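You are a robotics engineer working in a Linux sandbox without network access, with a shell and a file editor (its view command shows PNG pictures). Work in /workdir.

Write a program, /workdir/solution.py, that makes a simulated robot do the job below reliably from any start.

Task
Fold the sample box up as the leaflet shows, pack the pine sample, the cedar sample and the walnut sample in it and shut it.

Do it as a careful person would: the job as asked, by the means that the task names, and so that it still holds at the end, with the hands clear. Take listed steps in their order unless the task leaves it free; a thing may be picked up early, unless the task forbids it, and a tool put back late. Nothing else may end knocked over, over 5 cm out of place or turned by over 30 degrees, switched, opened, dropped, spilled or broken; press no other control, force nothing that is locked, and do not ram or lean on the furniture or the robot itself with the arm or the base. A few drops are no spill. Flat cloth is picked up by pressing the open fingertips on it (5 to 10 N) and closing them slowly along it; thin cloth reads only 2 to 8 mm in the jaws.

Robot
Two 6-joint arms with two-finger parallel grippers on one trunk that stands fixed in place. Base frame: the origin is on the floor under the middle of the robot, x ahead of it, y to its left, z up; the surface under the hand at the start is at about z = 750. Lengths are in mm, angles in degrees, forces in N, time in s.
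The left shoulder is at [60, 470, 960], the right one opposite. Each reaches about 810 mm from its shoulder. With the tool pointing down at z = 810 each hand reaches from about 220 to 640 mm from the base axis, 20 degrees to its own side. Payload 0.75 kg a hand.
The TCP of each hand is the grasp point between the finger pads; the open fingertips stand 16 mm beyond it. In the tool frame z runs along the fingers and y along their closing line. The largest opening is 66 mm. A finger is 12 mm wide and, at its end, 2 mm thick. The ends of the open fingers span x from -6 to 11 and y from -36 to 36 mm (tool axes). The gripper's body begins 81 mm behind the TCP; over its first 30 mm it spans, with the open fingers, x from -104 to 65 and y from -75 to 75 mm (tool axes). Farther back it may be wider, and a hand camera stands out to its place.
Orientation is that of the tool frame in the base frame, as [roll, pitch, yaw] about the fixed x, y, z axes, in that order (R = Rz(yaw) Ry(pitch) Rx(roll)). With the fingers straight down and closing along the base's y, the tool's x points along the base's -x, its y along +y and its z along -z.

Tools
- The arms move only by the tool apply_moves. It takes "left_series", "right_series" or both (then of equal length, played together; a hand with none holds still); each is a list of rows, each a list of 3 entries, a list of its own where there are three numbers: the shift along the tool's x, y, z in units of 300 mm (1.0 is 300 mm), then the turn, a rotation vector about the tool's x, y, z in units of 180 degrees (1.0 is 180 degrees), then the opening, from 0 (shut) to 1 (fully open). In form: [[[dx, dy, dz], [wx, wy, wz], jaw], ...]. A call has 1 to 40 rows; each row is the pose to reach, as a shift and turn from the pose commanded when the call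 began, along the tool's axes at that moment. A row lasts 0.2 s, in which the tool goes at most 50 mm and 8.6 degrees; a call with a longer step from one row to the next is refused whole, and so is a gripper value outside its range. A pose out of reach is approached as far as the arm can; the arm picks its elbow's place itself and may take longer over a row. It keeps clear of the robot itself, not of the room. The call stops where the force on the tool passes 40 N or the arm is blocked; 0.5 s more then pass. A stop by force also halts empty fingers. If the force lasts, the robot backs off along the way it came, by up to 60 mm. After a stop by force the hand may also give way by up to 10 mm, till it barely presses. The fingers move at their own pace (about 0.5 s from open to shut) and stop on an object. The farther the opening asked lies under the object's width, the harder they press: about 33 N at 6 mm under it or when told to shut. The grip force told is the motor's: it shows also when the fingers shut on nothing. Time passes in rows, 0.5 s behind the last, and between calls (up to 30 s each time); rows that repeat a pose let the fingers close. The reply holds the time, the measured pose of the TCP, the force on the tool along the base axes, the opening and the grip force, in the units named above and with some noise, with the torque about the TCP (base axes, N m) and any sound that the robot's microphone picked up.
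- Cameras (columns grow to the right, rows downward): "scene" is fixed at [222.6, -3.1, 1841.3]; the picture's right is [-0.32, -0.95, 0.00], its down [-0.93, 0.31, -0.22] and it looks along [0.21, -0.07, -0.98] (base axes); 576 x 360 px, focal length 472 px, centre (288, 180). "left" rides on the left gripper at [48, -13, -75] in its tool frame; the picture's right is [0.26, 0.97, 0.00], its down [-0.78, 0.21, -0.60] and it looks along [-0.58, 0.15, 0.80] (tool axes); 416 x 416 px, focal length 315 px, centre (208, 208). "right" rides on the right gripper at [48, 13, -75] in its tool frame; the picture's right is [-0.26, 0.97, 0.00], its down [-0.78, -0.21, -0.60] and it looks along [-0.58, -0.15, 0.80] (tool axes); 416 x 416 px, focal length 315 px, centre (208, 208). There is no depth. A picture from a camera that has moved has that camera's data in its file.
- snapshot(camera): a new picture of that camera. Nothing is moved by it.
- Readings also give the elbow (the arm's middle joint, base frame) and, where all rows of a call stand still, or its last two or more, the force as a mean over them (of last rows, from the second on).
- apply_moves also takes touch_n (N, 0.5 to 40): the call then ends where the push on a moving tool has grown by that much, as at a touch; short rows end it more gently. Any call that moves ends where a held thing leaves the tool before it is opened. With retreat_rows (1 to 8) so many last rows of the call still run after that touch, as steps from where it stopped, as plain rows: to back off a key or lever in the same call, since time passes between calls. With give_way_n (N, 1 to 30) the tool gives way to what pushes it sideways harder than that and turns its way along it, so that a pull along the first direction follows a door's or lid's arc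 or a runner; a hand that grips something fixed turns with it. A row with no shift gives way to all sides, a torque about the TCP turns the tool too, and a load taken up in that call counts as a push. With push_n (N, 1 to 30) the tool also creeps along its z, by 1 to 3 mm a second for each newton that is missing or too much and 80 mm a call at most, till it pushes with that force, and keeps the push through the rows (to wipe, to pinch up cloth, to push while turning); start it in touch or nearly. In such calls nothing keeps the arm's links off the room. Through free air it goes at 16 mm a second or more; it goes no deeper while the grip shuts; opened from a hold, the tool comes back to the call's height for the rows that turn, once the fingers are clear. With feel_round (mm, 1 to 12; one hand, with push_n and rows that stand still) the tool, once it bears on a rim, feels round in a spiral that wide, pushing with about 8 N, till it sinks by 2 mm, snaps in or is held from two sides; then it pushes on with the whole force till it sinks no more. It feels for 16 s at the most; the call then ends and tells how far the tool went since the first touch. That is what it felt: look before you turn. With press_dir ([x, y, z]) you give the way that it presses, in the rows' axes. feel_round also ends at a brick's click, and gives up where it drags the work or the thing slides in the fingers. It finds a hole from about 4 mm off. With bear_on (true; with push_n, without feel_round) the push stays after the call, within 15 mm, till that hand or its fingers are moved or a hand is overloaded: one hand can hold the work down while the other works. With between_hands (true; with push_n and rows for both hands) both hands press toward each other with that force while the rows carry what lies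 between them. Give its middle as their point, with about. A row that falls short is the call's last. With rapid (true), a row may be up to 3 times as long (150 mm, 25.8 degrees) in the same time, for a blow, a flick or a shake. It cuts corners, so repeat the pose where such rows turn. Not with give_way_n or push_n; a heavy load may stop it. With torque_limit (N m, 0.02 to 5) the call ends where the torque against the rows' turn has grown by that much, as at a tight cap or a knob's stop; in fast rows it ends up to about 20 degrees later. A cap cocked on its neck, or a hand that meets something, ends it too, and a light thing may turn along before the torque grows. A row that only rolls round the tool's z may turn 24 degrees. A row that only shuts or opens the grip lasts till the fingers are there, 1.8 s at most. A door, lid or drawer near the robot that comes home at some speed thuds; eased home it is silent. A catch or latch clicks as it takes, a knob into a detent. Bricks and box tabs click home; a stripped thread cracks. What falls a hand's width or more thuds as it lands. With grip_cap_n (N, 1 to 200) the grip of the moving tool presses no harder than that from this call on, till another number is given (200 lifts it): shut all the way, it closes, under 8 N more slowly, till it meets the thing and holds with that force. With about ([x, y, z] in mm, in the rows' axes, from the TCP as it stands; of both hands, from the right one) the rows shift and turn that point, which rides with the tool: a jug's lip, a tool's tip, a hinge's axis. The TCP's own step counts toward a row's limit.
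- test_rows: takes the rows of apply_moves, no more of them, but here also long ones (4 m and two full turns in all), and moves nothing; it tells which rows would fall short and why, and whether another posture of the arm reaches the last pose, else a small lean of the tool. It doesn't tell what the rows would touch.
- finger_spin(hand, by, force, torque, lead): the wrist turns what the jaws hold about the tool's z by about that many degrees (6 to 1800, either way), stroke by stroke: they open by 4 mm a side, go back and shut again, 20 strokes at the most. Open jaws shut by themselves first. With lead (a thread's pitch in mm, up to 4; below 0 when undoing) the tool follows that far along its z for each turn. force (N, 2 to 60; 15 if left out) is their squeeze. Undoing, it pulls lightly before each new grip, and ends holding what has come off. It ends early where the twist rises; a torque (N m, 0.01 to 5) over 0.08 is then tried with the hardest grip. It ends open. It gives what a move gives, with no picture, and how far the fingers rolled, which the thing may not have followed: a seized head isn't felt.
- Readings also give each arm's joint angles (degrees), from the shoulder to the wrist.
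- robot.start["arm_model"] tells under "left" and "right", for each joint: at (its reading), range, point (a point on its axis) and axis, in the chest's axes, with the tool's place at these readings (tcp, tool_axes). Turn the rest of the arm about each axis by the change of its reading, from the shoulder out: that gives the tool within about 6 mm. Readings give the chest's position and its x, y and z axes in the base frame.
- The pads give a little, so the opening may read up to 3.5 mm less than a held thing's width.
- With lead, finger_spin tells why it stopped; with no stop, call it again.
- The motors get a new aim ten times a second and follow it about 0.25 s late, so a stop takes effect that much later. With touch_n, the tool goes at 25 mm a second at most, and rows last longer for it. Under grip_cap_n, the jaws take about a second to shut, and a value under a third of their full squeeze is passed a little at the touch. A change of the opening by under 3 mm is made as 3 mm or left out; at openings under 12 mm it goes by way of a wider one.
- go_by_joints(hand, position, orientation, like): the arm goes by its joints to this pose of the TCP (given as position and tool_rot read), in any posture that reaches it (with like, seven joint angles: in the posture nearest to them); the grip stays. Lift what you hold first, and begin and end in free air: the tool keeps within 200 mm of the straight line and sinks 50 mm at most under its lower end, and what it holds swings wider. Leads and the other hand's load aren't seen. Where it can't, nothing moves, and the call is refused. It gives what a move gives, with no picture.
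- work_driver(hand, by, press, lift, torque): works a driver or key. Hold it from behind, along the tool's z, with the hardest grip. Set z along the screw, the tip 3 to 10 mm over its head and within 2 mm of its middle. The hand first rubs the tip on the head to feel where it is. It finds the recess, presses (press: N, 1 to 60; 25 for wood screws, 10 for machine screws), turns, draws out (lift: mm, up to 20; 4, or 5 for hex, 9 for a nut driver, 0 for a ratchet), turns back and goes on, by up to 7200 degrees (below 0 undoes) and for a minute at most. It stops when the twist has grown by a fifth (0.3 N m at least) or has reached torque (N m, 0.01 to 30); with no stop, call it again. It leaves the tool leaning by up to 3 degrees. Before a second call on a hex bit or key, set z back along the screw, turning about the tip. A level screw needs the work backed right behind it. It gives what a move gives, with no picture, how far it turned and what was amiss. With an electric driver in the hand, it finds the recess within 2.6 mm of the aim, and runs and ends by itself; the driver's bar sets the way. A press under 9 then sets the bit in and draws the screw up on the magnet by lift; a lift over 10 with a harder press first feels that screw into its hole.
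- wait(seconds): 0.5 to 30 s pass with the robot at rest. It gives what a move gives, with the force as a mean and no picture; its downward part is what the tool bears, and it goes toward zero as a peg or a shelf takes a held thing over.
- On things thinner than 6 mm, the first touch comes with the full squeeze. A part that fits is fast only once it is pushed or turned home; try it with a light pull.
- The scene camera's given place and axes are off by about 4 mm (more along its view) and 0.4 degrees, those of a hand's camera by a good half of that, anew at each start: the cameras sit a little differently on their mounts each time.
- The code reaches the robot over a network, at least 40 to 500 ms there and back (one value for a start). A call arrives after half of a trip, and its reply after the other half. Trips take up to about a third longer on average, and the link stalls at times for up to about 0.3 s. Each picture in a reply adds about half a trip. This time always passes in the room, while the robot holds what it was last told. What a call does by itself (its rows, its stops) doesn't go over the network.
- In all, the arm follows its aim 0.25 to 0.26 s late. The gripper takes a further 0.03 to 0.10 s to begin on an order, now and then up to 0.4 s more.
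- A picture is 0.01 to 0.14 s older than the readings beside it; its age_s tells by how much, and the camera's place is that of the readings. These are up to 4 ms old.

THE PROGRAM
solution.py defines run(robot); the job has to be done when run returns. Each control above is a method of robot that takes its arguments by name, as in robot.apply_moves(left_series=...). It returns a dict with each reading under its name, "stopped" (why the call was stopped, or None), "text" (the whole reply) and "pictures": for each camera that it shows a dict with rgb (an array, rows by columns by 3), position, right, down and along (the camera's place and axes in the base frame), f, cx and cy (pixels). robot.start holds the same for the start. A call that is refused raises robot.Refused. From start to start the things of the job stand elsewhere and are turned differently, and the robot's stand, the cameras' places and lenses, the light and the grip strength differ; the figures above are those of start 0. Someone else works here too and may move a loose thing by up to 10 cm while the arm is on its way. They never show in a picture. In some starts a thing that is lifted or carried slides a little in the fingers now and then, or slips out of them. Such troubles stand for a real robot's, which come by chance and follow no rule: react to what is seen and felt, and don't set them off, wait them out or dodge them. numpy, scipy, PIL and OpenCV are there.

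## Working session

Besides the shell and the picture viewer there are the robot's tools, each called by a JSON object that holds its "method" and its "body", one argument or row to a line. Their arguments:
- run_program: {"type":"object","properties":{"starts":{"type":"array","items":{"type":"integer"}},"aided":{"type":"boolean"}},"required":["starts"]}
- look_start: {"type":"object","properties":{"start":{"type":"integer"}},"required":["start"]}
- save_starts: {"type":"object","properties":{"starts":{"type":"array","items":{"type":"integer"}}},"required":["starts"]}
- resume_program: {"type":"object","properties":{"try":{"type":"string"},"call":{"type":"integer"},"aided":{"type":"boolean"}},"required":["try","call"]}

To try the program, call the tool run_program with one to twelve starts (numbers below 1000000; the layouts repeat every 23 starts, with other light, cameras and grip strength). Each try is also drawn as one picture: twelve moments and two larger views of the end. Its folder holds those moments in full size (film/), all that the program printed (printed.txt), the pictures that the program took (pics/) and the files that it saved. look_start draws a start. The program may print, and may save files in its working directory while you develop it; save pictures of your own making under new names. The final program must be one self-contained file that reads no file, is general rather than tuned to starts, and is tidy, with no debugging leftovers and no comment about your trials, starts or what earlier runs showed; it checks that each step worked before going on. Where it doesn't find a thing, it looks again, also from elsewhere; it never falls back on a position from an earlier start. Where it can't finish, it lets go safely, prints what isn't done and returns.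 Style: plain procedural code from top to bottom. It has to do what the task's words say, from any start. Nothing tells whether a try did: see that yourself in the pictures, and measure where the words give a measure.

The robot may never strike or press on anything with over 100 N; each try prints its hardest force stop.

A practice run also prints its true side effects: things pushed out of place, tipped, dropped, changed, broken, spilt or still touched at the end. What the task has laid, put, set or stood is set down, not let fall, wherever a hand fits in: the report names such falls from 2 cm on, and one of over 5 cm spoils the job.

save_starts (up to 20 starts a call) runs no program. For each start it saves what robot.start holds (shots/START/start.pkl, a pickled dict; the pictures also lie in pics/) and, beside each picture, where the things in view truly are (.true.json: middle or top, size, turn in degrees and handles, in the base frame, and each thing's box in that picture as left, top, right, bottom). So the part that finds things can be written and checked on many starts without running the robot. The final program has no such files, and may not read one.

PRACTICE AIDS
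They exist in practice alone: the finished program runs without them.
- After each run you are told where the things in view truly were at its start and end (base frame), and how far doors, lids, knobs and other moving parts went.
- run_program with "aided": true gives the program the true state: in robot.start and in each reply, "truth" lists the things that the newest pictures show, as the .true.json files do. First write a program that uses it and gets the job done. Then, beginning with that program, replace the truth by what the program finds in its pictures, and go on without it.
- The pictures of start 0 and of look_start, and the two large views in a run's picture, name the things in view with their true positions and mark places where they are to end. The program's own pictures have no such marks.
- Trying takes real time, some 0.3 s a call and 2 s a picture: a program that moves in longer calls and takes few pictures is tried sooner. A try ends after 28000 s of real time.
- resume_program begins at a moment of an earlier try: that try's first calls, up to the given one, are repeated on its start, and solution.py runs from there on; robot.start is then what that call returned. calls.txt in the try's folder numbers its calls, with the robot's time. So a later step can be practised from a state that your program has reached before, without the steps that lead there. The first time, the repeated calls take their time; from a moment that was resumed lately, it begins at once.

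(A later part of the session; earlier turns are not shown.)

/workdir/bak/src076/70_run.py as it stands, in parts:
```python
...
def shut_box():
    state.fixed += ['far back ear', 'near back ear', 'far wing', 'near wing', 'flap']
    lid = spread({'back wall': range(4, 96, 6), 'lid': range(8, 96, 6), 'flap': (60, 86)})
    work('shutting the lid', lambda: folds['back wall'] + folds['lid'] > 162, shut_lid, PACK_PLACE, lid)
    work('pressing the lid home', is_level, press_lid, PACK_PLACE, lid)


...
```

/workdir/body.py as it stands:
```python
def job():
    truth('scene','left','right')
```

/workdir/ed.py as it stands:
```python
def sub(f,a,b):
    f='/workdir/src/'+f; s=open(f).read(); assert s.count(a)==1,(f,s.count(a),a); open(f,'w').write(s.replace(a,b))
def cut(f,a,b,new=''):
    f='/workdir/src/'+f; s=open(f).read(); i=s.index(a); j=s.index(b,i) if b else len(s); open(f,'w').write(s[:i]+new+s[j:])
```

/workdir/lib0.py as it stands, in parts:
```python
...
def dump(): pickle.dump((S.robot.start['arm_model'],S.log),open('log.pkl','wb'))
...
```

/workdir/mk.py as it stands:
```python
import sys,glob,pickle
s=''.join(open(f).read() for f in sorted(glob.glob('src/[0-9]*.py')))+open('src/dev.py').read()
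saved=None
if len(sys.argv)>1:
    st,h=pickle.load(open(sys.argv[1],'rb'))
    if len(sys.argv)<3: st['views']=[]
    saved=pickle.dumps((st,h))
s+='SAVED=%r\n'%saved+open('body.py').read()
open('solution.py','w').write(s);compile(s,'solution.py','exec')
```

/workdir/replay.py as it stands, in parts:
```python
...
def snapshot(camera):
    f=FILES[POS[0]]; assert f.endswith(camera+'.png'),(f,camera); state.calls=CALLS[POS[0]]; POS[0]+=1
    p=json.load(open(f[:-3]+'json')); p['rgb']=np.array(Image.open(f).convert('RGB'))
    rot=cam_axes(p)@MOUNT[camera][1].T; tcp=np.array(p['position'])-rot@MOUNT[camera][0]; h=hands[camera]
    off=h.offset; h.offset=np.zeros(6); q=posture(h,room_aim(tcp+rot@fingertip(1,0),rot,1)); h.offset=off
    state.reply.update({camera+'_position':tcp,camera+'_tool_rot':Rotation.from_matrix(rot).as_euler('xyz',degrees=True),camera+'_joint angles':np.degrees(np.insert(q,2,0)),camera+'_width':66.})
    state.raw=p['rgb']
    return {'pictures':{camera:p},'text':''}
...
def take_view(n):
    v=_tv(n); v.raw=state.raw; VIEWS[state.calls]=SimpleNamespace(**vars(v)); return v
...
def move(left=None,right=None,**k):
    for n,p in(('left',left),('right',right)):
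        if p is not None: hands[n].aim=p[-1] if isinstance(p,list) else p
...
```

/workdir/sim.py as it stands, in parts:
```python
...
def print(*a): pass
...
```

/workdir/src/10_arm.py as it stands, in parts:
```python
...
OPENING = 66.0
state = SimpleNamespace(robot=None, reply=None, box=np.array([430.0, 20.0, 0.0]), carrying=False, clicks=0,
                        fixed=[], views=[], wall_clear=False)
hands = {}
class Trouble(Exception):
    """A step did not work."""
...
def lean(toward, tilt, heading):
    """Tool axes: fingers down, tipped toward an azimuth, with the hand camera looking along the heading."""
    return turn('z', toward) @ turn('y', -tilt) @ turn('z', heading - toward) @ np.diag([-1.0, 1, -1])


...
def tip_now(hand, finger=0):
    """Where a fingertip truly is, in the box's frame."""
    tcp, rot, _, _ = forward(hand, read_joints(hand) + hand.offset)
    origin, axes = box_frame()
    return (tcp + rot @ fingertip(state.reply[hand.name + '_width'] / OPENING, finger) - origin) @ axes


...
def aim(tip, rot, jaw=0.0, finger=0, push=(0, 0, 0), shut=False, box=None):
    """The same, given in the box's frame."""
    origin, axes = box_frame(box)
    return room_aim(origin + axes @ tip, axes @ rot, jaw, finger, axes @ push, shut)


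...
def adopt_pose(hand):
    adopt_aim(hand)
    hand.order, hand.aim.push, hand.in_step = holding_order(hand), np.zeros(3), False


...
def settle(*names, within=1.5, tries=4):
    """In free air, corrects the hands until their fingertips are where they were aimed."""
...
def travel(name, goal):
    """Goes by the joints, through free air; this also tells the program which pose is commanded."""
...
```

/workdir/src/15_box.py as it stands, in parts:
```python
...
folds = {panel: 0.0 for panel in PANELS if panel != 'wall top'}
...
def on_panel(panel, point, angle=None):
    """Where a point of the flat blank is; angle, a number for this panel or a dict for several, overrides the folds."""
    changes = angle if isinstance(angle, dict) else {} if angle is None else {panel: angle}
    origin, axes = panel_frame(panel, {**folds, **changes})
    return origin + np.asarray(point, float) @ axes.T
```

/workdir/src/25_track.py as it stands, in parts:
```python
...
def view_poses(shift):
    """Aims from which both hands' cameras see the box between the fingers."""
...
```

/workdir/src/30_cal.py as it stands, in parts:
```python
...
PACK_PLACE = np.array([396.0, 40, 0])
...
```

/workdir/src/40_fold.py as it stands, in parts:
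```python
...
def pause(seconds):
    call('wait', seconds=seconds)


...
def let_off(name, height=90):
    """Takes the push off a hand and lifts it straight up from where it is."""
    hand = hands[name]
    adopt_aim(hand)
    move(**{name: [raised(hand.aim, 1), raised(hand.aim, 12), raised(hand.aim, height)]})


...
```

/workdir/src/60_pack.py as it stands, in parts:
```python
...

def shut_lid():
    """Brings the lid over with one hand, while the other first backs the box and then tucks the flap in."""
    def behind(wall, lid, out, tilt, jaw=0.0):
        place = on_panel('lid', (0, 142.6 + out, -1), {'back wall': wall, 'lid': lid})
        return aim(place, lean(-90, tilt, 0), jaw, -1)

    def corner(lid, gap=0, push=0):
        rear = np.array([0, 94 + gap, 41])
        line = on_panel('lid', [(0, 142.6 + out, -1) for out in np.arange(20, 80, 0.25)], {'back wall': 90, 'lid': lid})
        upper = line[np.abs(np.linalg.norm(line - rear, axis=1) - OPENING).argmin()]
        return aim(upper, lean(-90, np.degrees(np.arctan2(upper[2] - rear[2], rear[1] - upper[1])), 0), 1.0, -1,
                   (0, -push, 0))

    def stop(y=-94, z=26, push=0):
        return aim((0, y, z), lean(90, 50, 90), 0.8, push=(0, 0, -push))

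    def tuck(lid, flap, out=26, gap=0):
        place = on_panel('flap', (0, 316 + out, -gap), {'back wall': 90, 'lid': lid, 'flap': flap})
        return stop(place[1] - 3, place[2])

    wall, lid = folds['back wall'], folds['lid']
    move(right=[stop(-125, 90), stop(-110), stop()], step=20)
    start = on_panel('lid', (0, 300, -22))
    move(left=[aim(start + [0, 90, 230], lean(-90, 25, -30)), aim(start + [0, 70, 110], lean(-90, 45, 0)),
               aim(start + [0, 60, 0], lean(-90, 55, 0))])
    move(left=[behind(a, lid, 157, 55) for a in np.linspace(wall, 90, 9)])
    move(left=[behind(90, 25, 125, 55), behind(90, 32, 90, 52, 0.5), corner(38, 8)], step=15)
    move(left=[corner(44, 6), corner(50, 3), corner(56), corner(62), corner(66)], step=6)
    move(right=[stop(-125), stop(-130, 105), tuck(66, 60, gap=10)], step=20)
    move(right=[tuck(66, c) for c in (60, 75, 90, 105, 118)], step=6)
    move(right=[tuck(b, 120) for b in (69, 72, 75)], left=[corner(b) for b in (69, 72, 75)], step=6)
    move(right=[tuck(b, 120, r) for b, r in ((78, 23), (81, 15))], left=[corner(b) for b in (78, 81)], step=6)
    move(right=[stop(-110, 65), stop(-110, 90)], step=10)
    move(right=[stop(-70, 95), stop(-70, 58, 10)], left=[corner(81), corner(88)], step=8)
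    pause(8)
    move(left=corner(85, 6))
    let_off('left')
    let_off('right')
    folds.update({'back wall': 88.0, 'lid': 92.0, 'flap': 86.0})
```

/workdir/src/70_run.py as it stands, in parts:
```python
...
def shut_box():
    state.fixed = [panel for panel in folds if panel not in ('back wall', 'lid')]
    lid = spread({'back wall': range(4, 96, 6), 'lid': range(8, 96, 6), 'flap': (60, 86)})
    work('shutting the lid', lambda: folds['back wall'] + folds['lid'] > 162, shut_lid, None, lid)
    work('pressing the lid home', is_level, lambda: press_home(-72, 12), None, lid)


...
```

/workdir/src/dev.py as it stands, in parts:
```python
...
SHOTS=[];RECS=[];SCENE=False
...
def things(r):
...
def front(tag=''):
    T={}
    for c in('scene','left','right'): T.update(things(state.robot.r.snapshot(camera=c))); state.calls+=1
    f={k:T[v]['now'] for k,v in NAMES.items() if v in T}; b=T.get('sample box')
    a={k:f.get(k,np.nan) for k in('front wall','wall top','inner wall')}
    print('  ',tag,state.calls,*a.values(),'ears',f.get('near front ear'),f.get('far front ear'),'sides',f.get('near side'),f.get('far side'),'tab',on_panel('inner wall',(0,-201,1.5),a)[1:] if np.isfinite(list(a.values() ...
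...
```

{"method": "resume_program", "body": {
  "try": "092_start518",
  "call": 408,
  "aided": true
}}

```text
start 518: the program ran to its end; ended at 820 s after 3 calls; force stops 0; side effects: sample box lid is still touched; sample box flap is still touched; picture: runs/096_start518/film.png
truly, at the start (base frame, mm): sample box middle [386.0, -4.0, 751.0], turned 5.0 degrees; pine sample middle [354.0, -311.0, 763.0], turned -85.0 degrees; sample box inside top [386.0, -2.0, 753.0], turned 5.0 degrees; cedar sample middle [454.0, -314.0, 763.0], turned -83.0 degrees; walnut sample middle [572.0, -326.0, 763.0], turned -118.0 degrees; sample box left side middle [274.0, -14.0, 751.0], turned to -0.0 degrees (shut 90.0, open 0.0); sample box front wall middle [396.0, -121.0, 751.0], turned to -0.0 degrees (shut 90.0, open 0.0); sample box left front ear middle [285.0, -131.0, 751.0], turned to -0.0 degrees (shut 90.0, open 0.0); sample box back wall middle [375.0, 113.0, 751.0], turned to -0.0 degrees (shut 90.0, open 0.0); sample box wall top middle [399.0, -150.0, 751.0], turned to -0.0 degrees (shut 90.0, open 0.0); sample box right side middle [497.0, 6.0, 751.0], turned to 0.0 degrees (shut 90.0, open 0.0); sample box left back ear middle [264.0, 102.0, 751.0], turned to 0.0 degrees (shut 90.0, open 0.0); sample box inner wall middle [401.0, -178.0, 751.0], turned to 0.0 degrees (shut 90.0, open 0.0); sample box right front ear middle [508.0, -111.0, 751.0], turned to -0.0 degrees (shut 90.0, open 0.0); sample box right back ear middle [487.0, 122.0, 751.0], turned to 0.0 degrees (shut 90.0, open 0.0); sample box lid middle [365.0, 224.0, 751.0], turned to 0.0 degrees (shut 90.0, open 0.0)
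truly, at the end (base frame, mm): sample box middle [393.0, 33.0, 751.0], turned -1.0 degrees; pine sample middle [440.0, 34.0, 766.0], turned -89.0 degrees; cedar sample middle [339.0, 36.0, 766.0], turned -92.0 degrees; walnut sample middle [389.0, 36.0, 766.0], turned -92.0 degrees; sample box wall top middle [391.0, -56.0, 803.0], turned to 88.6 degrees (shut 90.0, open 0.0); sample box lid flap middle [391.0, -44.0, 843.0], turned to 94.4 degrees (shut 90.0, open 0.0); sample box front wall middle [391.0, -59.0, 777.0], turned to 89.4 degrees (shut 90.0, open 0.0); sample box back wall middle [394.0, 124.0, 777.0], turned to 90.6 degrees (shut 90.0, open 0.0); sample box lid middle [393.0, 42.0, 833.0], turned to 68.9 degrees (shut 90.0, open 0.0); sample box right back ear middle [452.0, 119.0, 777.0], turned to 92.8 degrees (shut 90.0, open 0.0); sample box left back ear middle [336.0, 119.0, 777.0], turned to 94.3 degrees (shut 90.0, open 0.0); sample box right lid wing middle [475.0, 31.0, 815.0], turned to 88.1 degrees (shut 90.0, open 0.0); sample box left lid wing middle [310.0, 33.0, 815.0], turned to 88.7 degrees (shut 90.0, open 0.0); sample box right side middle [479.0, 31.0, 777.0], turned to 90.1 degrees (shut 90.0, open 0.0); sample box left side middle [306.0, 34.0, 777.0], turned to 90.2 degrees (shut 90.0, open 0.0); leaflet middle [746.0, 73.0, 883.0], turned -93.0 degrees
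truly, parts that move: sample box left side turns from 90 (shut) to 0 (open) degrees: -0 at the start, -0 to 90.2 on the way, 90.2 at the end; sample box front wall turns from 90 (shut) to 0 (open) degrees: -0 at the start, -0 to 89.5 on the way, 89.4 at the end; sample box left front ear turns from 90 (shut) to 0 (open) degrees: -0 at the start, -0 to -0 on the way, -0 at the end; sample box back wall turns from 90 (shut) to 0 (open) degrees: -0 at the start, -0 to 90.6 on the way, 90.6 at the end; sample box wall top turns from 90 (shut) to 0 (open) degrees: -0 at the start, -0 to 88.8 on the way, 88.6 at the end; sample box right side turns from 90 (shut) to 0 (open) degrees: 0 at the start, 0 to 90.1 on the way, 90.1 at the end; sample box left back ear turns from 90 (shut) to 0 (open) degrees: 0 at the start, 0 to 94.3 on the way, 94.3 at the end; sample box inner wall turns from 90 (shut) to 0 (open) degrees: 0 at the start, 0 to 90.6 on the way, 90.6 at the end
  T 393 33 751 -1.0 0 bw=91 fw=89 iw=91 l=69 lbe=94 lf=94 llw=89 ls=90 rbe=93 rlw=88 rs=90 wt=89
```

```bash
cd /workdir && for r in 093_start510 093_start513 093_start518; do grep "^==" runs/$r/log.txt | tail -3 | cut -c1-100; done; python3 - <<'E'
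from ed import *
s=open('src/60_pack.py').read()
a=s.index("    move(left=[corner(44, 6)"); b=s.index("    move(right=[stop(-110, 65)")
s=s[:a]+'''    move(left=[corner(44, 6), corner(50, 3), corner(56), corner(63), corner(70)], step=6)
    move(right=[stop(-125), stop(-130, 105)], step=20)
    probe('pre')
    lid = lid_now()
    move(right=[tuck(lid, 60, gap=10)] + [tuck(lid, c) for c in (60, 75, 90, 105, 118)], step=6)
    order = 70
    for _ in range(6):
        lid = lid_now()
        if lid > 79:
            break
        more = min(6, 81.5 - lid)
        order += more
        move(right=tuck(lid + more, 120), left=corner(order), step=3)
'''+s[b:]
s=s.replace('''    def tuck(lid, flap, out=26, gap=0):
        place = on_panel('flap', (0, 316 + out, -gap), {'back wall': 90, 'lid': lid, 'flap': flap})
        return stop(place[1] - 3, place[2])
''','''    def tuck(lid, flap, gap=0):
        out = np.interp(lid, [74, 81], [23, 14])
        place = on_panel('flap', (0, 316 + out, -gap), {'back wall': 90, 'lid': lid, 'flap': flap})
        return stop(place[1] - 3, place[2])

    def lid_now():
        y, z = tip_now(hands['left'], -1)[1:] - [91.5, 52.6]
        return np.degrees(np.arctan2(-y, z))
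''')
s=s.replace('''    move(right=[stop(-110, 65), stop(-110, 90)], step=10)
    move(right=[stop(-70, 95), stop(-70, 58, 10)], left=[corner(81), corner(88)], step=8)''','''    move(right=[stop(-110, 65), stop(-120, 90)], step=10)
    probe('post')
    move(right=[stop(-70, 95), stop(-70, 58, 10)], left=[corner(order), corner(max(order, 88))], step=8)''')
open('src/60_pack.py','w').write(s)
E
cat > tmp/shut.py <<'E'
PROBES=[]
def probe(tag):
    v=take_view('right'); T=things(state.robot.snapshot(camera='scene')); PROBES.append((tag,v,state.box,dict(folds),{k:x.get('now') for k,x in T.items()},SHOTS[-2][1]['rgb'])); pickle.dump((PROBES,hands),open('probes.pkl','wb'))
def job():
    state.verbose=False
    for n in hands: adopt_pose(hands[n]); travel(n,view_poses(0)[n])
    real=move
    def spy(**k):
        real(**k); T=things(state.robot.snapshot(camera='scene')); g=lambda k:T.get(k,{}).get('now')
        y,z=tip_now(hands['left'],-1)[1:]-[91.5,52.6]
        if g('lid') and g('lid')>50: print('est %.1f true bw %s lid %s flap %s'%(np.degrees(np.arctan2(-y,z)),g('back wall'),g('lid'),g('lid flap')),'r',tip_now(hands['right'])[1:],'Fl %.0f'%np.linalg.norm(state.reply['left_force']))
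    globals()['move']=spy
    shut_lid()
    globals()['move']=real
E
cp tmp/shut.py body.py; python3 mk.py runs/092_start518/state_399.pkl
```

```text
== 373 ptcs 0.92 393,41,0  
== 399 ptws 0.91 394,40,0  f=52(59)
== 417 stl 0.87 395,44,0  bw=88(-93) l=97(93) f=86
== 374 ptcs 0.90 397,37,-0  f=51(59)
== 403 ptws 0.90 398,37,-1  f=49(59)
== 421 stl 0.85 401,43,-1 e[-1.  4. -0.] bw=82(-93) l=92 f=60(86)
== 390 ptcs 0.90 396,40,-0  
== 415 ptws 0.90 396,40,-0  
== 433 stl 0.89 398,44,-1  bw=91(-93) l=89(92) f=86
```

{"method": "resume_program", "body": {
  "try": "092_start518",
  "call": 399,
  "aided": true
}}

```text
start 518: the program ran to its end; ended at 850 s after 43 calls; force stops 0; side effects: none; picture: runs/097_start518/film.png
truly, at the start (base frame, mm): sample box middle [386.0, -4.0, 751.0], turned 5.0 degrees; pine sample middle [354.0, -311.0, 763.0], turned -85.0 degrees; sample box inside top [386.0, -2.0, 753.0], turned 5.0 degrees; cedar sample middle [454.0, -314.0, 763.0], turned -83.0 degrees; walnut sample middle [572.0, -326.0, 763.0], turned -118.0 degrees; sample box left side middle [274.0, -14.0, 751.0], turned to -0.0 degrees (shut 90.0, open 0.0); sample box front wall middle [396.0, -121.0, 751.0], turned to -0.0 degrees (shut 90.0, open 0.0); sample box left front ear middle [285.0, -131.0, 751.0], turned to -0.0 degrees (shut 90.0, open 0.0); sample box back wall middle [375.0, 113.0, 751.0], turned to -0.0 degrees (shut 90.0, open 0.0); sample box wall top middle [399.0, -150.0, 751.0], turned to -0.0 degrees (shut 90.0, open 0.0); sample box right side middle [497.0, 6.0, 751.0], turned to 0.0 degrees (shut 90.0, open 0.0); sample box left back ear middle [264.0, 102.0, 751.0], turned to 0.0 degrees (shut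 90.0, open 0.0); sample box inner wall middle [401.0, -178.0, 751.0], turned to 0.0 degrees (shut 90.0, open 0.0); sample box right front ear middle [508.0, -111.0, 751.0], turned to -0.0 degrees (shut 90.0, open 0.0); sample box right back ear middle [487.0, 122.0, 751.0], turned to 0.0 degrees (shut 90.0, open 0.0); sample box lid middle [365.0, 224.0, 751.0], turned to 0.0 degrees (shut 90.0, open 0.0)
truly, at the end (base frame, mm): sample box middle [393.0, 36.0, 751.0], turned -2.0 degrees; pine sample middle [441.0, 36.0, 766.0], turned -90.0 degrees; sample box inside top [393.0, 38.0, 753.0], turned -2.0 degrees; cedar sample middle [340.0, 40.0, 766.0], turned -93.0 degrees; walnut sample middle [390.0, 39.0, 766.0], turned -93.0 degrees; sample box wall top middle [391.0, -53.0, 802.0], turned to 92.5 degrees (shut 90.0, open 0.0); sample box inner wall middle [391.0, -49.0, 777.0], turned to 88.0 degrees (shut 90.0, open 0.0); sample box front wall middle [391.0, -56.0, 777.0], turned to 89.5 degrees (shut 90.0, open 0.0); sample box lid middle [394.0, 43.0, 799.0], turned to 94.5 degrees (shut 90.0, open 0.0); sample box lid flap middle [391.0, -45.0, 775.0], turned to 83.7 degrees (shut 90.0, open 0.0); sample box back wall middle [396.0, 129.0, 777.0], turned to 87.6 degrees (shut 90.0, open 0.0); sample box left back ear middle [338.0, 126.0, 777.0], turned to 89.5 degrees (shut 90.0, open 0.0); sample box right back ear middle [454.0, 123.0, 777.0], turned to 89.5 degrees (shut 90.0, open 0.0); sample box left lid wing middle [311.0, 43.0, 779.0], turned to 88.4 degrees (shut 90.0, open 0.0); sample box right lid wing middle [476.0, 38.0, 779.0], turned to 88.0 degrees (shut 90.0, open 0.0); sample box left side middle [307.0, 38.0, 777.0], turned to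 90.2 degrees (shut 90.0, open 0.0)
truly, parts that move: sample box left side turns from 90 (shut) to 0 (open) degrees: -0 at the start, -0 to 90.2 on the way, 90.2 at the end; sample box front wall turns from 90 (shut) to 0 (open) degrees: -0 at the start, -0 to 90.5 on the way, 89.5 at the end; sample box left front ear turns from 90 (shut) to 0 (open) degrees: -0 at the start, -0 to -0 on the way, -0 at the end; sample box back wall turns from 90 (shut) to 0 (open) degrees: -0 at the start, -0 to 90.6 on the way, 87.6 at the end; sample box wall top turns from 90 (shut) to 0 (open) degrees: -0 at the start, -0 to 92.5 on the way, 92.5 at the end; sample box right side turns from 90 (shut) to 0 (open) degrees: 0 at the start, 0 to 90.1 on the way, 90.1 at the end; sample box left back ear turns from 90 (shut) to 0 (open) degrees: 0 at the start, 0 to 94.3 on the way, 89.5 at the end; sample box inner wall turns from 90 (shut) to 0 (open) degrees: 0 at the start, 0 to 91.1 on the way, 88 at the end
est 66.2 true bw 90.6 lid 65.7 flap 58.0 r [-94.1  23.7] Fl 9
est 66.4 true bw 90.6 lid 65.9 flap 58.0 r [-129.3  103.4] Fl 9
est 66.8 true bw 89.9 lid 67.2 flap 95.2 r [-77.   96.7] Fl 8
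est 73.0 true bw 86.0 lid 77.8 flap 90.5 r [-77.8  80.5] Fl 12
est 76.2 true bw 89.5 lid 76.5 flap 93.0 r [-82.2  67.3] Fl 13
est 76.5 true bw 90.5 lid 75.4 flap 94.6 r [-83.9  62.7] Fl 19
est 76.9 true bw 90.5 lid 75.4 flap 95.7 r [-84.3  62.3] Fl 22
est 77.0 true bw 90.6 lid 75.4 flap 96.1 r [-84.7  62.4] Fl 29
est 93.5 true bw 90.5 lid 91.7 flap 88.6 r [-79.1  65.2] Fl 13
est 93.5 true bw 90.5 lid 91.7 flap 88.6 r [-120.4   89.1] Fl 13
est 93.6 true bw 90.3 lid 91.9 flap 88.3 r [-73.2  55.4] Fl 10
est 82.8 true bw 87.7 lid 94.5 flap 83.7 r [-72.4  54.7] Fl 12
est 27.6 true bw 87.7 lid 94.5 flap 83.7 r [-72.3  54.7] Fl 6
est 27.4 true bw 87.6 lid 94.5 flap 83.7 r [-73.6 143. ] Fl 4
```

```bash
cd /workdir && python3 - <<'E'
from ed import *
sub('60_pack.py','''    def tuck(lid, flap, gap=0):
        out = np.interp(lid, [74, 81], [23, 14])
        place = on_panel('flap', (0, 316 + out, -gap), {'back wall': 90, 'lid': lid, 'flap': flap})
        return stop(place[1] - 3, place[2])
''','''    def tuck(lid, flap=108, gap=0):
        out = np.interp(lid, [75, 81], [25, 15])
        _, y, z = on_panel('flap', (0, 316 + out, -gap), {'back wall': 90, 'lid': lid, 'flap': flap})
        return aim((0, y - 3, z), lean(90, 50, 90), 0.8, push=(0, np.interp(flap, [60, 100], [0, 3]), 0))
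''')
sub('60_pack.py','''[tuck(lid, 60, gap=10)] + [tuck(lid, c) for c in (60, 75, 90, 105, 118)], step=6)
''','''[tuck(lid, 60, gap=10)] + [tuck(lid, flap) for flap in (60, 76, 92, 108)], step=6)
    settle('right', within=2, tries=2)
''')
sub('60_pack.py','''right=tuck(lid + more, 120)''','''right=tuck(lid + more)''')
E
python3 mk.py runs/092_start518/state_399.pkl; cp runs/097_start518/probes.pkl tmp/probes097.pkl
```

```text
(no output)
```

{"method": "resume_program", "body": {
  "try": "092_start518",
  "call": 399,
  "aided": true
}}

```text
start 518: the program ran to its end; ended at 846 s after 39 calls; force stops 0; side effects: none; picture: runs/098_start518/film.png
truly, at the start (base frame, mm): sample box middle [386.0, -4.0, 751.0], turned 5.0 degrees; pine sample middle [354.0, -311.0, 763.0], turned -85.0 degrees; sample box inside top [386.0, -2.0, 753.0], turned 5.0 degrees; cedar sample middle [454.0, -314.0, 763.0], turned -83.0 degrees; walnut sample middle [572.0, -326.0, 763.0], turned -118.0 degrees; sample box left side middle [274.0, -14.0, 751.0], turned to -0.0 degrees (shut 90.0, open 0.0); sample box front wall middle [396.0, -121.0, 751.0], turned to -0.0 degrees (shut 90.0, open 0.0); sample box left front ear middle [285.0, -131.0, 751.0], turned to -0.0 degrees (shut 90.0, open 0.0); sample box back wall middle [375.0, 113.0, 751.0], turned to -0.0 degrees (shut 90.0, open 0.0); sample box wall top middle [399.0, -150.0, 751.0], turned to -0.0 degrees (shut 90.0, open 0.0); sample box right side middle [497.0, 6.0, 751.0], turned to 0.0 degrees (shut 90.0, open 0.0); sample box left back ear middle [264.0, 102.0, 751.0], turned to 0.0 degrees (shut 90.0, open 0.0); sample box inner wall middle [401.0, -178.0, 751.0],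 turned to 0.0 degrees (shut 90.0, open 0.0); sample box right front ear middle [508.0, -111.0, 751.0], turned to -0.0 degrees (shut 90.0, open 0.0); sample box right back ear middle [487.0, 122.0, 751.0], turned to 0.0 degrees (shut 90.0, open 0.0); sample box lid middle [365.0, 224.0, 751.0], turned to 0.0 degrees (shut 90.0, open 0.0)
truly, at the end (base frame, mm): sample box middle [390.0, 36.0, 751.0], turned 0.0 degrees; pine sample middle [438.0, 38.0, 766.0], turned -89.0 degrees; sample box inside top [390.0, 38.0, 753.0], turned 0.0 degrees; cedar sample middle [337.0, 39.0, 766.0], turned -92.0 degrees; walnut sample middle [387.0, 39.0, 766.0], turned -91.0 degrees; sample box wall top middle [390.0, -53.0, 803.0], turned to 90.3 degrees (shut 90.0, open 0.0); sample box inner wall middle [390.0, -49.0, 777.0], turned to 90.2 degrees (shut 90.0, open 0.0); sample box front wall middle [390.0, -56.0, 777.0], turned to 89.5 degrees (shut 90.0, open 0.0); sample box lid middle [390.0, 43.0, 800.0], turned to 94.2 degrees (shut 90.0, open 0.0); sample box lid flap middle [390.0, -45.0, 776.0], turned to 84.0 degrees (shut 90.0, open 0.0); sample box back wall middle [391.0, 129.0, 777.0], turned to 87.6 degrees (shut 90.0, open 0.0); sample box right back ear middle [449.0, 124.0, 777.0], turned to 89.5 degrees (shut 90.0, open 0.0); sample box left back ear middle [333.0, 125.0, 777.0], turned to 89.5 degrees (shut 90.0, open 0.0); sample box right lid wing middle [473.0, 40.0, 780.0], turned to 88.0 degrees (shut 90.0, open 0.0); sample box left lid wing middle [308.0, 41.0, 780.0], turned to 88.2 degrees (shut 90.0, open 0.0); sample box left side middle [304.0, 36.0, 777.0], turned to 90.2 degrees (shut 90.0, open 0.0)
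truly, parts that move: sample box left side turns from 90 (shut) to 0 (open) degrees: -0 at the start, -0 to 90.2 on the way, 90.2 at the end; sample box front wall turns from 90 (shut) to 0 (open) degrees: -0 at the start, -0 to 90.5 on the way, 89.5 at the end; sample box left front ear turns from 90 (shut) to 0 (open) degrees: -0 at the start, -0 to -0 on the way, -0 at the end; sample box back wall turns from 90 (shut) to 0 (open) degrees: -0 at the start, -0 to 90.6 on the way, 87.6 at the end; sample box wall top turns from 90 (shut) to 0 (open) degrees: -0 at the start, -0 to 90.3 on the way, 90.3 at the end; sample box right side turns from 90 (shut) to 0 (open) degrees: 0 at the start, 0 to 90.1 on the way, 90.1 at the end; sample box left back ear turns from 90 (shut) to 0 (open) degrees: 0 at the start, 0 to 94.3 on the way, 89.5 at the end; sample box inner wall turns from 90 (shut) to 0 (open) degrees: 0 at the start, 0 to 90.8 on the way, 90.2 at the end
est 66.0 true bw 90.6 lid 65.5 flap 58.0 r [-94.1  23.7] Fl 9
est 66.4 true bw 90.6 lid 65.7 flap 58.0 r [-130.   102.7] Fl 8
est 66.6 true bw 89.4 lid 67.5 flap 95.4 r [-76.   98.3] Fl 8
est 66.7 true bw 89.4 lid 67.6 flap 99.4 r [-74.4  98.2] Fl 8
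est 72.7 true bw 86.0 lid 77.7 flap 94.0 r [-76.8  80.2] Fl 11
est 78.5 true bw 86.5 lid 82.2 flap 91.7 r [-79.2  68.3] Fl 12
est 81.6 true bw 86.8 lid 84.6 flap 91.5 r [-79.7  64. ] Fl 12
est 82.1 true bw 86.8 lid 84.6 flap 91.5 r [-119.9   87.3] Fl 8
est 85.9 true bw 87.6 lid 94.2 flap 84.1 r [-71.6  54.4] Fl 9
est 83.1 true bw 87.6 lid 94.3 flap 84.0 r [-71.4  54.3] Fl 11
est 28.3 true bw 87.6 lid 94.3 flap 84.0 r [-71.3  54.3] Fl 5
est 28.0 true bw 87.6 lid 94.2 flap 84.0 r [-70.8 142.5] Fl 4
```

```bash
cd /workdir && python3 - <<'E'
from ed import *
sub('60_pack.py','''def tuck(lid, flap=108, gap=0):''','''def tuck(lid, flap=116, gap=0):''')
sub('60_pack.py','''        _, y, z = on_panel('flap', (0, 316 + out, -gap), {'back wall': 90, 'lid': lid, 'flap': flap})
        return aim((0, y - 3, z), lean''','''        place = on_panel('flap', (0, 316 + out, -gap), {'back wall': 90, 'lid': lid, 'flap': flap})
        return aim(place, lean''')
sub('60_pack.py','''[tuck(lid, 60, gap=10)] + [tuck(lid, flap) for flap in (60, 76, 92, 108)]''','''[tuck(lid, 60, gap=13)] + [tuck(lid, flap) for flap in (60, 80, 100, 116)]''')
E
cat > tmp/shut.py <<'E'
PROBES=[]
def probe(tag):
    v=take_view('right'); T=things(state.robot.snapshot(camera='scene')); PROBES.append((tag,v,state.box,dict(folds),{k:x.get('now') for k,x in T.items()},SHOTS[-2][1]['rgb'])); pickle.dump((PROBES,hands),open('probes.pkl','wb'))
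def job():
    state.verbose=False
    if 'truth' in state.robot.start: pass
    for n in hands: adopt_pose(hands[n]); travel(n,view_poses(0)[n])
    real=move
    def spy(**k):
        real(**k); T=things(state.robot.snapshot(camera='scene')); g=lambda k:T.get(k,{}).get('now')
        y,z=tip_now(hands['left'],-1)[1:]-[91.5,52.6]
        if not g('lid flap') or not g('back wall'): T.update(things(state.robot.snapshot(camera='right')))
        if g('lid') and g('lid')>50 and g('lid flap') and z<60:
            a={'back wall':g('back wall'),'lid':g('lid'),'flap':g('lid flap')}
            print('est %.0f true %.0f %.0f %.0f'%(np.degrees(np.arctan2(-y,z)),*a.values()),'tip',on_panel('flap',(0,358.5,0),a)[1:].round(),'r',tip_now(hands['right'])[1:].round(),'Fl %.0f'%np.linalg.norm(state.reply['left_force']))
    globals()['move']=spy
    shut_lid()
    globals()['move']=real
E
cp tmp/shut.py body.py; python3 mk.py runs/092_start518/state_399.pkl
```

```text
(no output)
```

{"method": "resume_program", "body": {
  "try": "092_start518",
  "call": 399,
  "aided": true
}}

```text
start 518: the program ran to its end; ended at 847 s after 40 calls; force stops 0; side effects: none; picture: runs/099_start518/film.png
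truly, at the start (base frame, mm): sample box middle [386.0, -4.0, 751.0], turned 5.0 degrees; pine sample middle [354.0, -311.0, 763.0], turned -85.0 degrees; sample box inside top [386.0, -2.0, 753.0], turned 5.0 degrees; cedar sample middle [454.0, -314.0, 763.0], turned -83.0 degrees; walnut sample middle [572.0, -326.0, 763.0], turned -118.0 degrees; sample box left side middle [274.0, -14.0, 751.0], turned to -0.0 degrees (shut 90.0, open 0.0); sample box front wall middle [396.0, -121.0, 751.0], turned to -0.0 degrees (shut 90.0, open 0.0); sample box left front ear middle [285.0, -131.0, 751.0], turned to -0.0 degrees (shut 90.0, open 0.0); sample box back wall middle [375.0, 113.0, 751.0], turned to -0.0 degrees (shut 90.0, open 0.0); sample box wall top middle [399.0, -150.0, 751.0], turned to -0.0 degrees (shut 90.0, open 0.0); sample box right side middle [497.0, 6.0, 751.0], turned to 0.0 degrees (shut 90.0, open 0.0); sample box left back ear middle [264.0, 102.0, 751.0], turned to 0.0 degrees (shut 90.0, open 0.0); sample box inner wall middle [401.0, -178.0, 751.0], turned to 0.0 degrees (shut 90.0, open 0.0); sample box right front ear middle [508.0, -111.0, 751.0], turned to -0.0 degrees (shut 90.0, open 0.0); sample box right back ear middle [487.0, 122.0, 751.0], turned to 0.0 degrees (shut 90.0, open 0.0); sample box lid middle [365.0, 224.0, 751.0], turned to 0.0 degrees (shut 90.0, open 0.0)
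truly, at the end (base frame, mm): sample box middle [391.0, 37.0, 751.0], turned -1.0 degrees; pine sample middle [439.0, 38.0, 766.0], turned -89.0 degrees; sample box inside top [391.0, 39.0, 753.0], turned -1.0 degrees; cedar sample middle [338.0, 40.0, 766.0], turned -92.0 degrees; walnut sample middle [388.0, 40.0, 766.0], turned -92.0 degrees; sample box wall top middle [390.0, -52.0, 803.0], turned to 89.5 degrees (shut 90.0, open 0.0); sample box lid middle [391.0, 44.0, 800.0], turned to 94.0 degrees (shut 90.0, open 0.0); sample box inner wall middle [390.0, -48.0, 777.0], turned to 90.4 degrees (shut 90.0, open 0.0); sample box front wall middle [390.0, -55.0, 777.0], turned to 89.5 degrees (shut 90.0, open 0.0); sample box lid flap middle [390.0, -44.0, 776.0], turned to 85.0 degrees (shut 90.0, open 0.0); sample box back wall middle [392.0, 130.0, 777.0], turned to 87.8 degrees (shut 90.0, open 0.0); sample box right back ear middle [450.0, 124.0, 777.0], turned to 91.0 degrees (shut 90.0, open 0.0); sample box left back ear middle [334.0, 125.0, 777.0], turned to 91.1 degrees (shut 90.0, open 0.0); sample box right lid wing middle [474.0, 40.0, 780.0], turned to 88.0 degrees (shut 90.0, open 0.0); sample box left lid wing middle [309.0, 42.0, 780.0], turned to 88.7 degrees (shut 90.0, open 0.0); sample box left side middle [305.0, 38.0, 777.0], turned to 90.2 degrees (shut 90.0, open 0.0)
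truly, parts that move: sample box left side turns from 90 (shut) to 0 (open) degrees: -0 at the start, -0 to 90.2 on the way, 90.2 at the end; sample box front wall turns from 90 (shut) to 0 (open) degrees: -0 at the start, -0 to 90.5 on the way, 89.5 at the end; sample box left front ear turns from 90 (shut) to 0 (open) degrees: -0 at the start, -0 to -0 on the way, -0 at the end; sample box back wall turns from 90 (shut) to 0 (open) degrees: -0 at the start, -0 to 90.6 on the way, 87.8 at the end; sample box wall top turns from 90 (shut) to 0 (open) degrees: -0 at the start, -0 to 90 on the way, 89.5 at the end; sample box right side turns from 90 (shut) to 0 (open) degrees: 0 at the start, 0 to 90.1 on the way, 90.1 at the end; sample box left back ear turns from 90 (shut) to 0 (open) degrees: 0 at the start, 0 to 94.3 on the way, 91.1 at the end; sample box inner wall turns from 90 (shut) to 0 (open) degrees: 0 at the start, 0 to 90.7 on the way, 90.4 at the end
est 65 true 91 65 58 tip [-103.  102.] r [-94.  24.] Fl 10
est 66 true 91 66 58 tip [-104.  100.] r [-129.  103.] Fl 9
est 66 true 90 67 110 tip [-72.  79.] r [-71.  97.] Fl 8
est 66 true 90 67 117 tip [-66.  79.] r [-68.  97.] Fl 8
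est 71 true 90 71 119 tip [-66.  68.] r [-70.  80.] Fl 11
est 76 true 90 75 120 tip [-67.  56.] r [-72.  71.] Fl 13
est 81 true 91 80 120 tip [-67.  41.] r [-76.  62.] Fl 14
est 83 true 90 82 96 tip [-84.  34.] r [-120.   89.] Fl 10
est 86 true 90 92 87 tip [-84.   5.] r [-72.  55.] Fl 9
est 83 true 89 93 86 tip [-84.   5.] r [-71.  55.] Fl 12
```

```bash
cd /workdir && python3 - <<'E'
from ed import *
s=open('src/60_pack.py').read()
a=s.index("def shut_lid():")
s=s[:a]+'''def corner(lid, gap=0):
    """The left hand's aim with one fingertip on the lid and the other behind the back wall."""
    rear = np.array([0, 94 + gap, 41])
    line = on_panel('lid', [(0, 142.6 + out, -1) for out in np.arange(20, 80, 0.25)], {'back wall': 90, 'lid': lid})
    upper = line[np.abs(np.linalg.norm(line - rear, axis=1) - OPENING).argmin()]
    return aim(upper, lean(-90, np.degrees(np.arctan2(upper[2] - rear[2], rear[1] - upper[1])), 0), 1.0, -1)


def lid_angle():
    """How far the lid is folded, told by the left fingertip that bears on it."""
    y, z = tip_now(hands['left'], -1)[1:] - [91.5, 52.6]
    return np.degrees(np.arctan2(-y, z))


def before_box(y, z, push=(0, 0)):
    """The right hand's aim with its fingers pointing at the box's front."""
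    return aim((0, y, z), lean(90, 50, 90), 0.8, push=(0, *push))


def tuck_flap():
    """Holds the flap in while the lid is lowered step by step, until the flap is well down behind the front wall."""
    def on_flap(lid, flap=112, gap=0):
        out = np.interp(lid, [75, 81], [25, 15])
        _, y, z = on_panel('flap', (0, 316 + out, -gap), {'back wall': 90, 'lid': lid, 'flap': flap})
        return before_box(y, z, (np.interp(flap, [60, 100], [0, 3]), 0))

    order, lid = 70, lid_angle()
    move(right=[before_box(-125, 26), before_box(-130, 105), on_flap(lid, 60, 13)], step=20)
    move(right=[on_flap(lid, flap) for flap in (60, 78, 96, 112)], step=6)
    settle('right', within=2, tries=2)
    while lid_angle() < 79:
        lid = lid_angle()
        if order > lid + 13:
            raise Trouble('the flap did not go in')
        more = min(6, 81.5 - lid)
        order += more
        move(right=on_flap(lid + more), left=corner(order), step=3)
    move(right=[before_box(-110, 65), before_box(-110, 90)], step=10)


def shut_lid():
    """Brings the lid over with one hand, while the other first backs the box and then tucks the flap in."""
    def behind(wall, lid, out, tilt, jaw=0.0):
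        place = on_panel('lid', (0, 142.6 + out, -1), {'back wall': wall, 'lid': lid})
        return aim(place, lean(-90, tilt, 0), jaw, -1)

    wall, lid = folds['back wall'], folds['lid']
    move(right=[before_box(-125, 90), before_box(-110, 26), before_box(-94, 26)], step=20)
    start = on_panel('lid', (0, 300, -22))
    move(left=[aim(start + [0, 90, 230], lean(-90, 25, -30)), aim(start + [0, 70, 110], lean(-90, 45, 0)),
               aim(start + [0, 60, 0], lean(-90, 55, 0))])
    move(left=[behind(a, lid, 157, 55) for a in np.linspace(wall, 90, 9)])
    move(left=[behind(90, 25, 125, 55), behind(90, 32, 90, 52, 0.5), corner(38, 8)], step=15)
    move(left=[corner(44, 6), corner(50, 3), corner(56), corner(63), corner(70)], step=6)
    tuck_flap()
    move(right=[before_box(-73, 95), before_box(-73, 58, (0, -10))], left=[hands['left'].aim, corner(88)], step=8)
    pause(8)
    move(left=corner(85, 6))
    let_off('left')
    let_off('right')
    folds.update({'back wall': 88.0, 'lid': 92.0, 'flap': 86.0})
'''
open('src/60_pack.py','w').write(s)
sub('70_run.py',"shut_lid, None, lid)","shut_lid, PACK_PLACE, lid)")
E
sed -i 's/^    shut_lid()$/    shut_box()/' tmp/shut.py; cp tmp/shut.py body.py; python3 mk.py runs/092_start518/state_420.pkl
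```

```text
(no output)
```

{"method": "resume_program", "body": {
  "try": "092_start518",
  "call": 420,
  "aided": true
}}

```text
start 518: the program ran to its end; ended at 1162 s after 242 calls; force stops 3, the hardest at 43 N; side effects: none; picture: runs/100_start518/film.png
truly, at the start (base frame, mm): sample box middle [386.0, -4.0, 751.0], turned 5.0 degrees; pine sample middle [354.0, -311.0, 763.0], turned -85.0 degrees; sample box inside top [386.0, -2.0, 753.0], turned 5.0 degrees; cedar sample middle [454.0, -314.0, 763.0], turned -83.0 degrees; walnut sample middle [572.0, -326.0, 763.0], turned -118.0 degrees; sample box left side middle [274.0, -14.0, 751.0], turned to -0.0 degrees (shut 90.0, open 0.0); sample box front wall middle [396.0, -121.0, 751.0], turned to -0.0 degrees (shut 90.0, open 0.0); sample box left front ear middle [285.0, -131.0, 751.0], turned to -0.0 degrees (shut 90.0, open 0.0); sample box back wall middle [375.0, 113.0, 751.0], turned to -0.0 degrees (shut 90.0, open 0.0); sample box wall top middle [399.0, -150.0, 751.0], turned to -0.0 degrees (shut 90.0, open 0.0); sample box right side middle [497.0, 6.0, 751.0], turned to 0.0 degrees (shut 90.0, open 0.0); sample box left back ear middle [264.0, 102.0, 751.0], turned to 0.0 degrees (shut 90.0, open 0.0); sample box inner wall middle [401.0, -178.0, 751.0], turned to 0.0 degrees (shut 90.0, open 0.0); sample box right front ear middle [508.0, -111.0, 751.0], turned to -0.0 degrees (shut 90.0, open 0.0); sample box right back ear middle [487.0, 122.0, 751.0], turned to 0.0 degrees (shut 90.0, open 0.0); sample box lid middle [365.0, 224.0, 751.0], turned to 0.0 degrees (shut 90.0, open 0.0)
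truly, at the end (base frame, mm): sample box middle [390.0, 34.0, 751.0], turned -1.0 degrees; pine sample middle [438.0, 33.0, 766.0], turned -89.0 degrees; sample box inside top [390.0, 36.0, 753.0], turned -1.0 degrees; cedar sample middle [335.0, 34.0, 766.0], turned -93.0 degrees; walnut sample middle [386.0, 32.0, 766.0], turned -93.0 degrees; sample box lid flap middle [392.0, 142.0, 970.0], turned to 67.5 degrees (shut 90.0, open 0.0); sample box wall top middle [388.0, -54.0, 803.0], turned to 86.8 degrees (shut 90.0, open 0.0); sample box front wall middle [388.0, -57.0, 777.0], turned to 89.4 degrees (shut 90.0, open 0.0); sample box inner wall middle [388.0, -50.0, 778.0], turned to 92.4 degrees (shut 90.0, open 0.0); sample box left front ear middle [330.0, -53.0, 777.0], turned to 89.6 degrees (shut 90.0, open 0.0); sample box lid middle [392.0, 161.0, 876.0], turned to 41.9 degrees (shut 90.0, open 0.0); sample box left lid wing middle [305.0, 143.0, 879.0], turned to 76.7 degrees (shut 90.0, open 0.0); sample box right side middle [477.0, 33.0, 777.0], turned to 89.1 degrees (shut 90.0, open 0.0); sample box left side middle [303.0, 36.0, 777.0], turned to 89.1 degrees (shut 90.0, open 0.0); sample box right lid wing middle [479.0, 139.0, 879.0], turned to 76.1 degrees (shut 90.0, open 0.0); sample box right back ear middle [450.0, 122.0, 777.0], turned to 89.3 degrees (shut 90.0, open 0.0)
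truly, parts that move: sample box left side turns from 90 (shut) to 0 (open) degrees: -0 at the start, -0 to 91.5 on the way, 89.1 at the end; sample box front wall turns from 90 (shut) to 0 (open) degrees: -0 at the start, -0 to 90.6 on the way, 89.4 at the end; sample box left front ear turns from 90 (shut) to 0 (open) degrees: -0 at the start, -0 to 89.6 on the way, 89.6 at the end; sample box back wall turns from 90 (shut) to 0 (open) degrees: -0 at the start, -0 to 90.6 on the way, 47.8 at the end; sample box wall top turns from 90 (shut) to 0 (open) degrees: -0 at the start, -0 to 94 on the way, 86.8 at the end; sample box right side turns from 90 (shut) to 0 (open) degrees: 0 at the start, 0 to 91.5 on the way, 89.1 at the end; sample box left back ear turns from 90 (shut) to 0 (open) degrees: 0 at the start, 0 to 96 on the way, 89.5 at the end; sample box inner wall turns from 90 (shut) to 0 (open) degrees: 0 at the start, 0 to 92.8 on the way, 92.4 at the end
r the stop); the commanded pose is now the mea
shutting the lid: a move was stopped: stopped in row 9 (left hand): the force on the tool passed its limit at 42 N (the readings are from after the stop); the commanded pose is now the measured one
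484 stl 0.75 431,26,-3  bw=50 l=42 f=60(68) fw=88(83)
510 stl 0.79 398,46,-0 e[1. 8. 0.] bw=63(48) l=28(42) f=86(68) fw=88(83)
514 stl 0.69 397,78,-2 e[ 0. 40. -1.] bw=88(48) l=12(42) f=86(68) fw=88(83)
518 stl 0.78 397,43,-0 e[-0.  5.  1.] bw=59(48) l=33(42) f=86(68) fw=88(83)
#528 1000s spy | l [33 51 112] e[33. 13.4 37.5] F[3 -1 1] 3 w65.5/0 stopped in row 9 (left hand): the force on the tool passed its limit at 40 N (the readings are from after the stop); the commanded pose is now the mea
shutting the lid: a move was stopped: stopped in row 9 (left hand): the force on the tool passed its limit at 40 N (the readings are from after the stop); the commanded pose is now the measured one
est 34 true 73 52 68 tip [-35. 185.] r [-111.   23.] Fl 8
544 stl 0.69 422,29,-1 e[-1.  0.  2.] bw=70(50) l=19(44) f=86(68) fw=88(76) nw=88(77)
583 stl 0.71 396,40,0  bw=70(48) l=26(42) f=60(68) fw=88(76) nw=88(77)
587 stl 0.73 399,45,-0 e[0. 6. 1.] bw=73(48) l=12(42) f=60(68) fw=88(76) nw=88(77)
#597 1077s spy | l [36 52 121] e[36.4 14.6 45.9] F[-2 1 1] 3 w66.1/1 stopped in row 9 (left hand): the force on the tool passed its limit at 43 N (the readings are from after the stop); the commanded pose is now the mea
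shutting the lid: a move was stopped: stopped in row 9 (left hand): the force on the tool passed its limit at 43 N (the readings are from after the stop); the commanded pose is now the measured one
backing off: apply_moves was refused: 1.0015151515151515 is not a number from 0 to 1
614 stl 0.75 420,33,-2 e[-2.  4.  1.] bw=60(50) l=39(43) f=86(68) fw=88(76) nw=88(77)
618 stl 0.78 424,34,-2 e[1. 5. 1.] bw=57(50) f=60(68) fw=88(76) nw=88(77)
642 stl 0.75 396,31,-1 e[-0. -7.  0.] bw=47 l=43 f=60(68) fw=88(76) nw=88(77)
646 stl 0.70 396,69,-1 e[ 0. 31. -0.] bw=56(48) f=60(68) fw=88(76) nw=88(77)
650 stl 0.72 396,69,-1 e[-0. 31. -1.] bw=49 l=48(42) f=60(68) fw=88(76) nw=88(77)
654 stl 0.71 397,68,-1 e[ 0. 30. -0.] bw=57(48) l=41 f=60(68) fw=88(76) nw=88(77)
shutting the lid: the box was not found
658 stl 0.72 396,54,-1 e[-0. 16. -0.] bw=54(48) f=60(68) fw=88(76) nw=88(77)
662 stl 0.78 396,34,-1 e[-0. -4.  0.] bw=45 l=48(42) f=60(68) fw=88(76) nw=88(77)
FAILED 662 ['job', 'shut_box', 'work'] Trouble('shutting the lid did not work')
```

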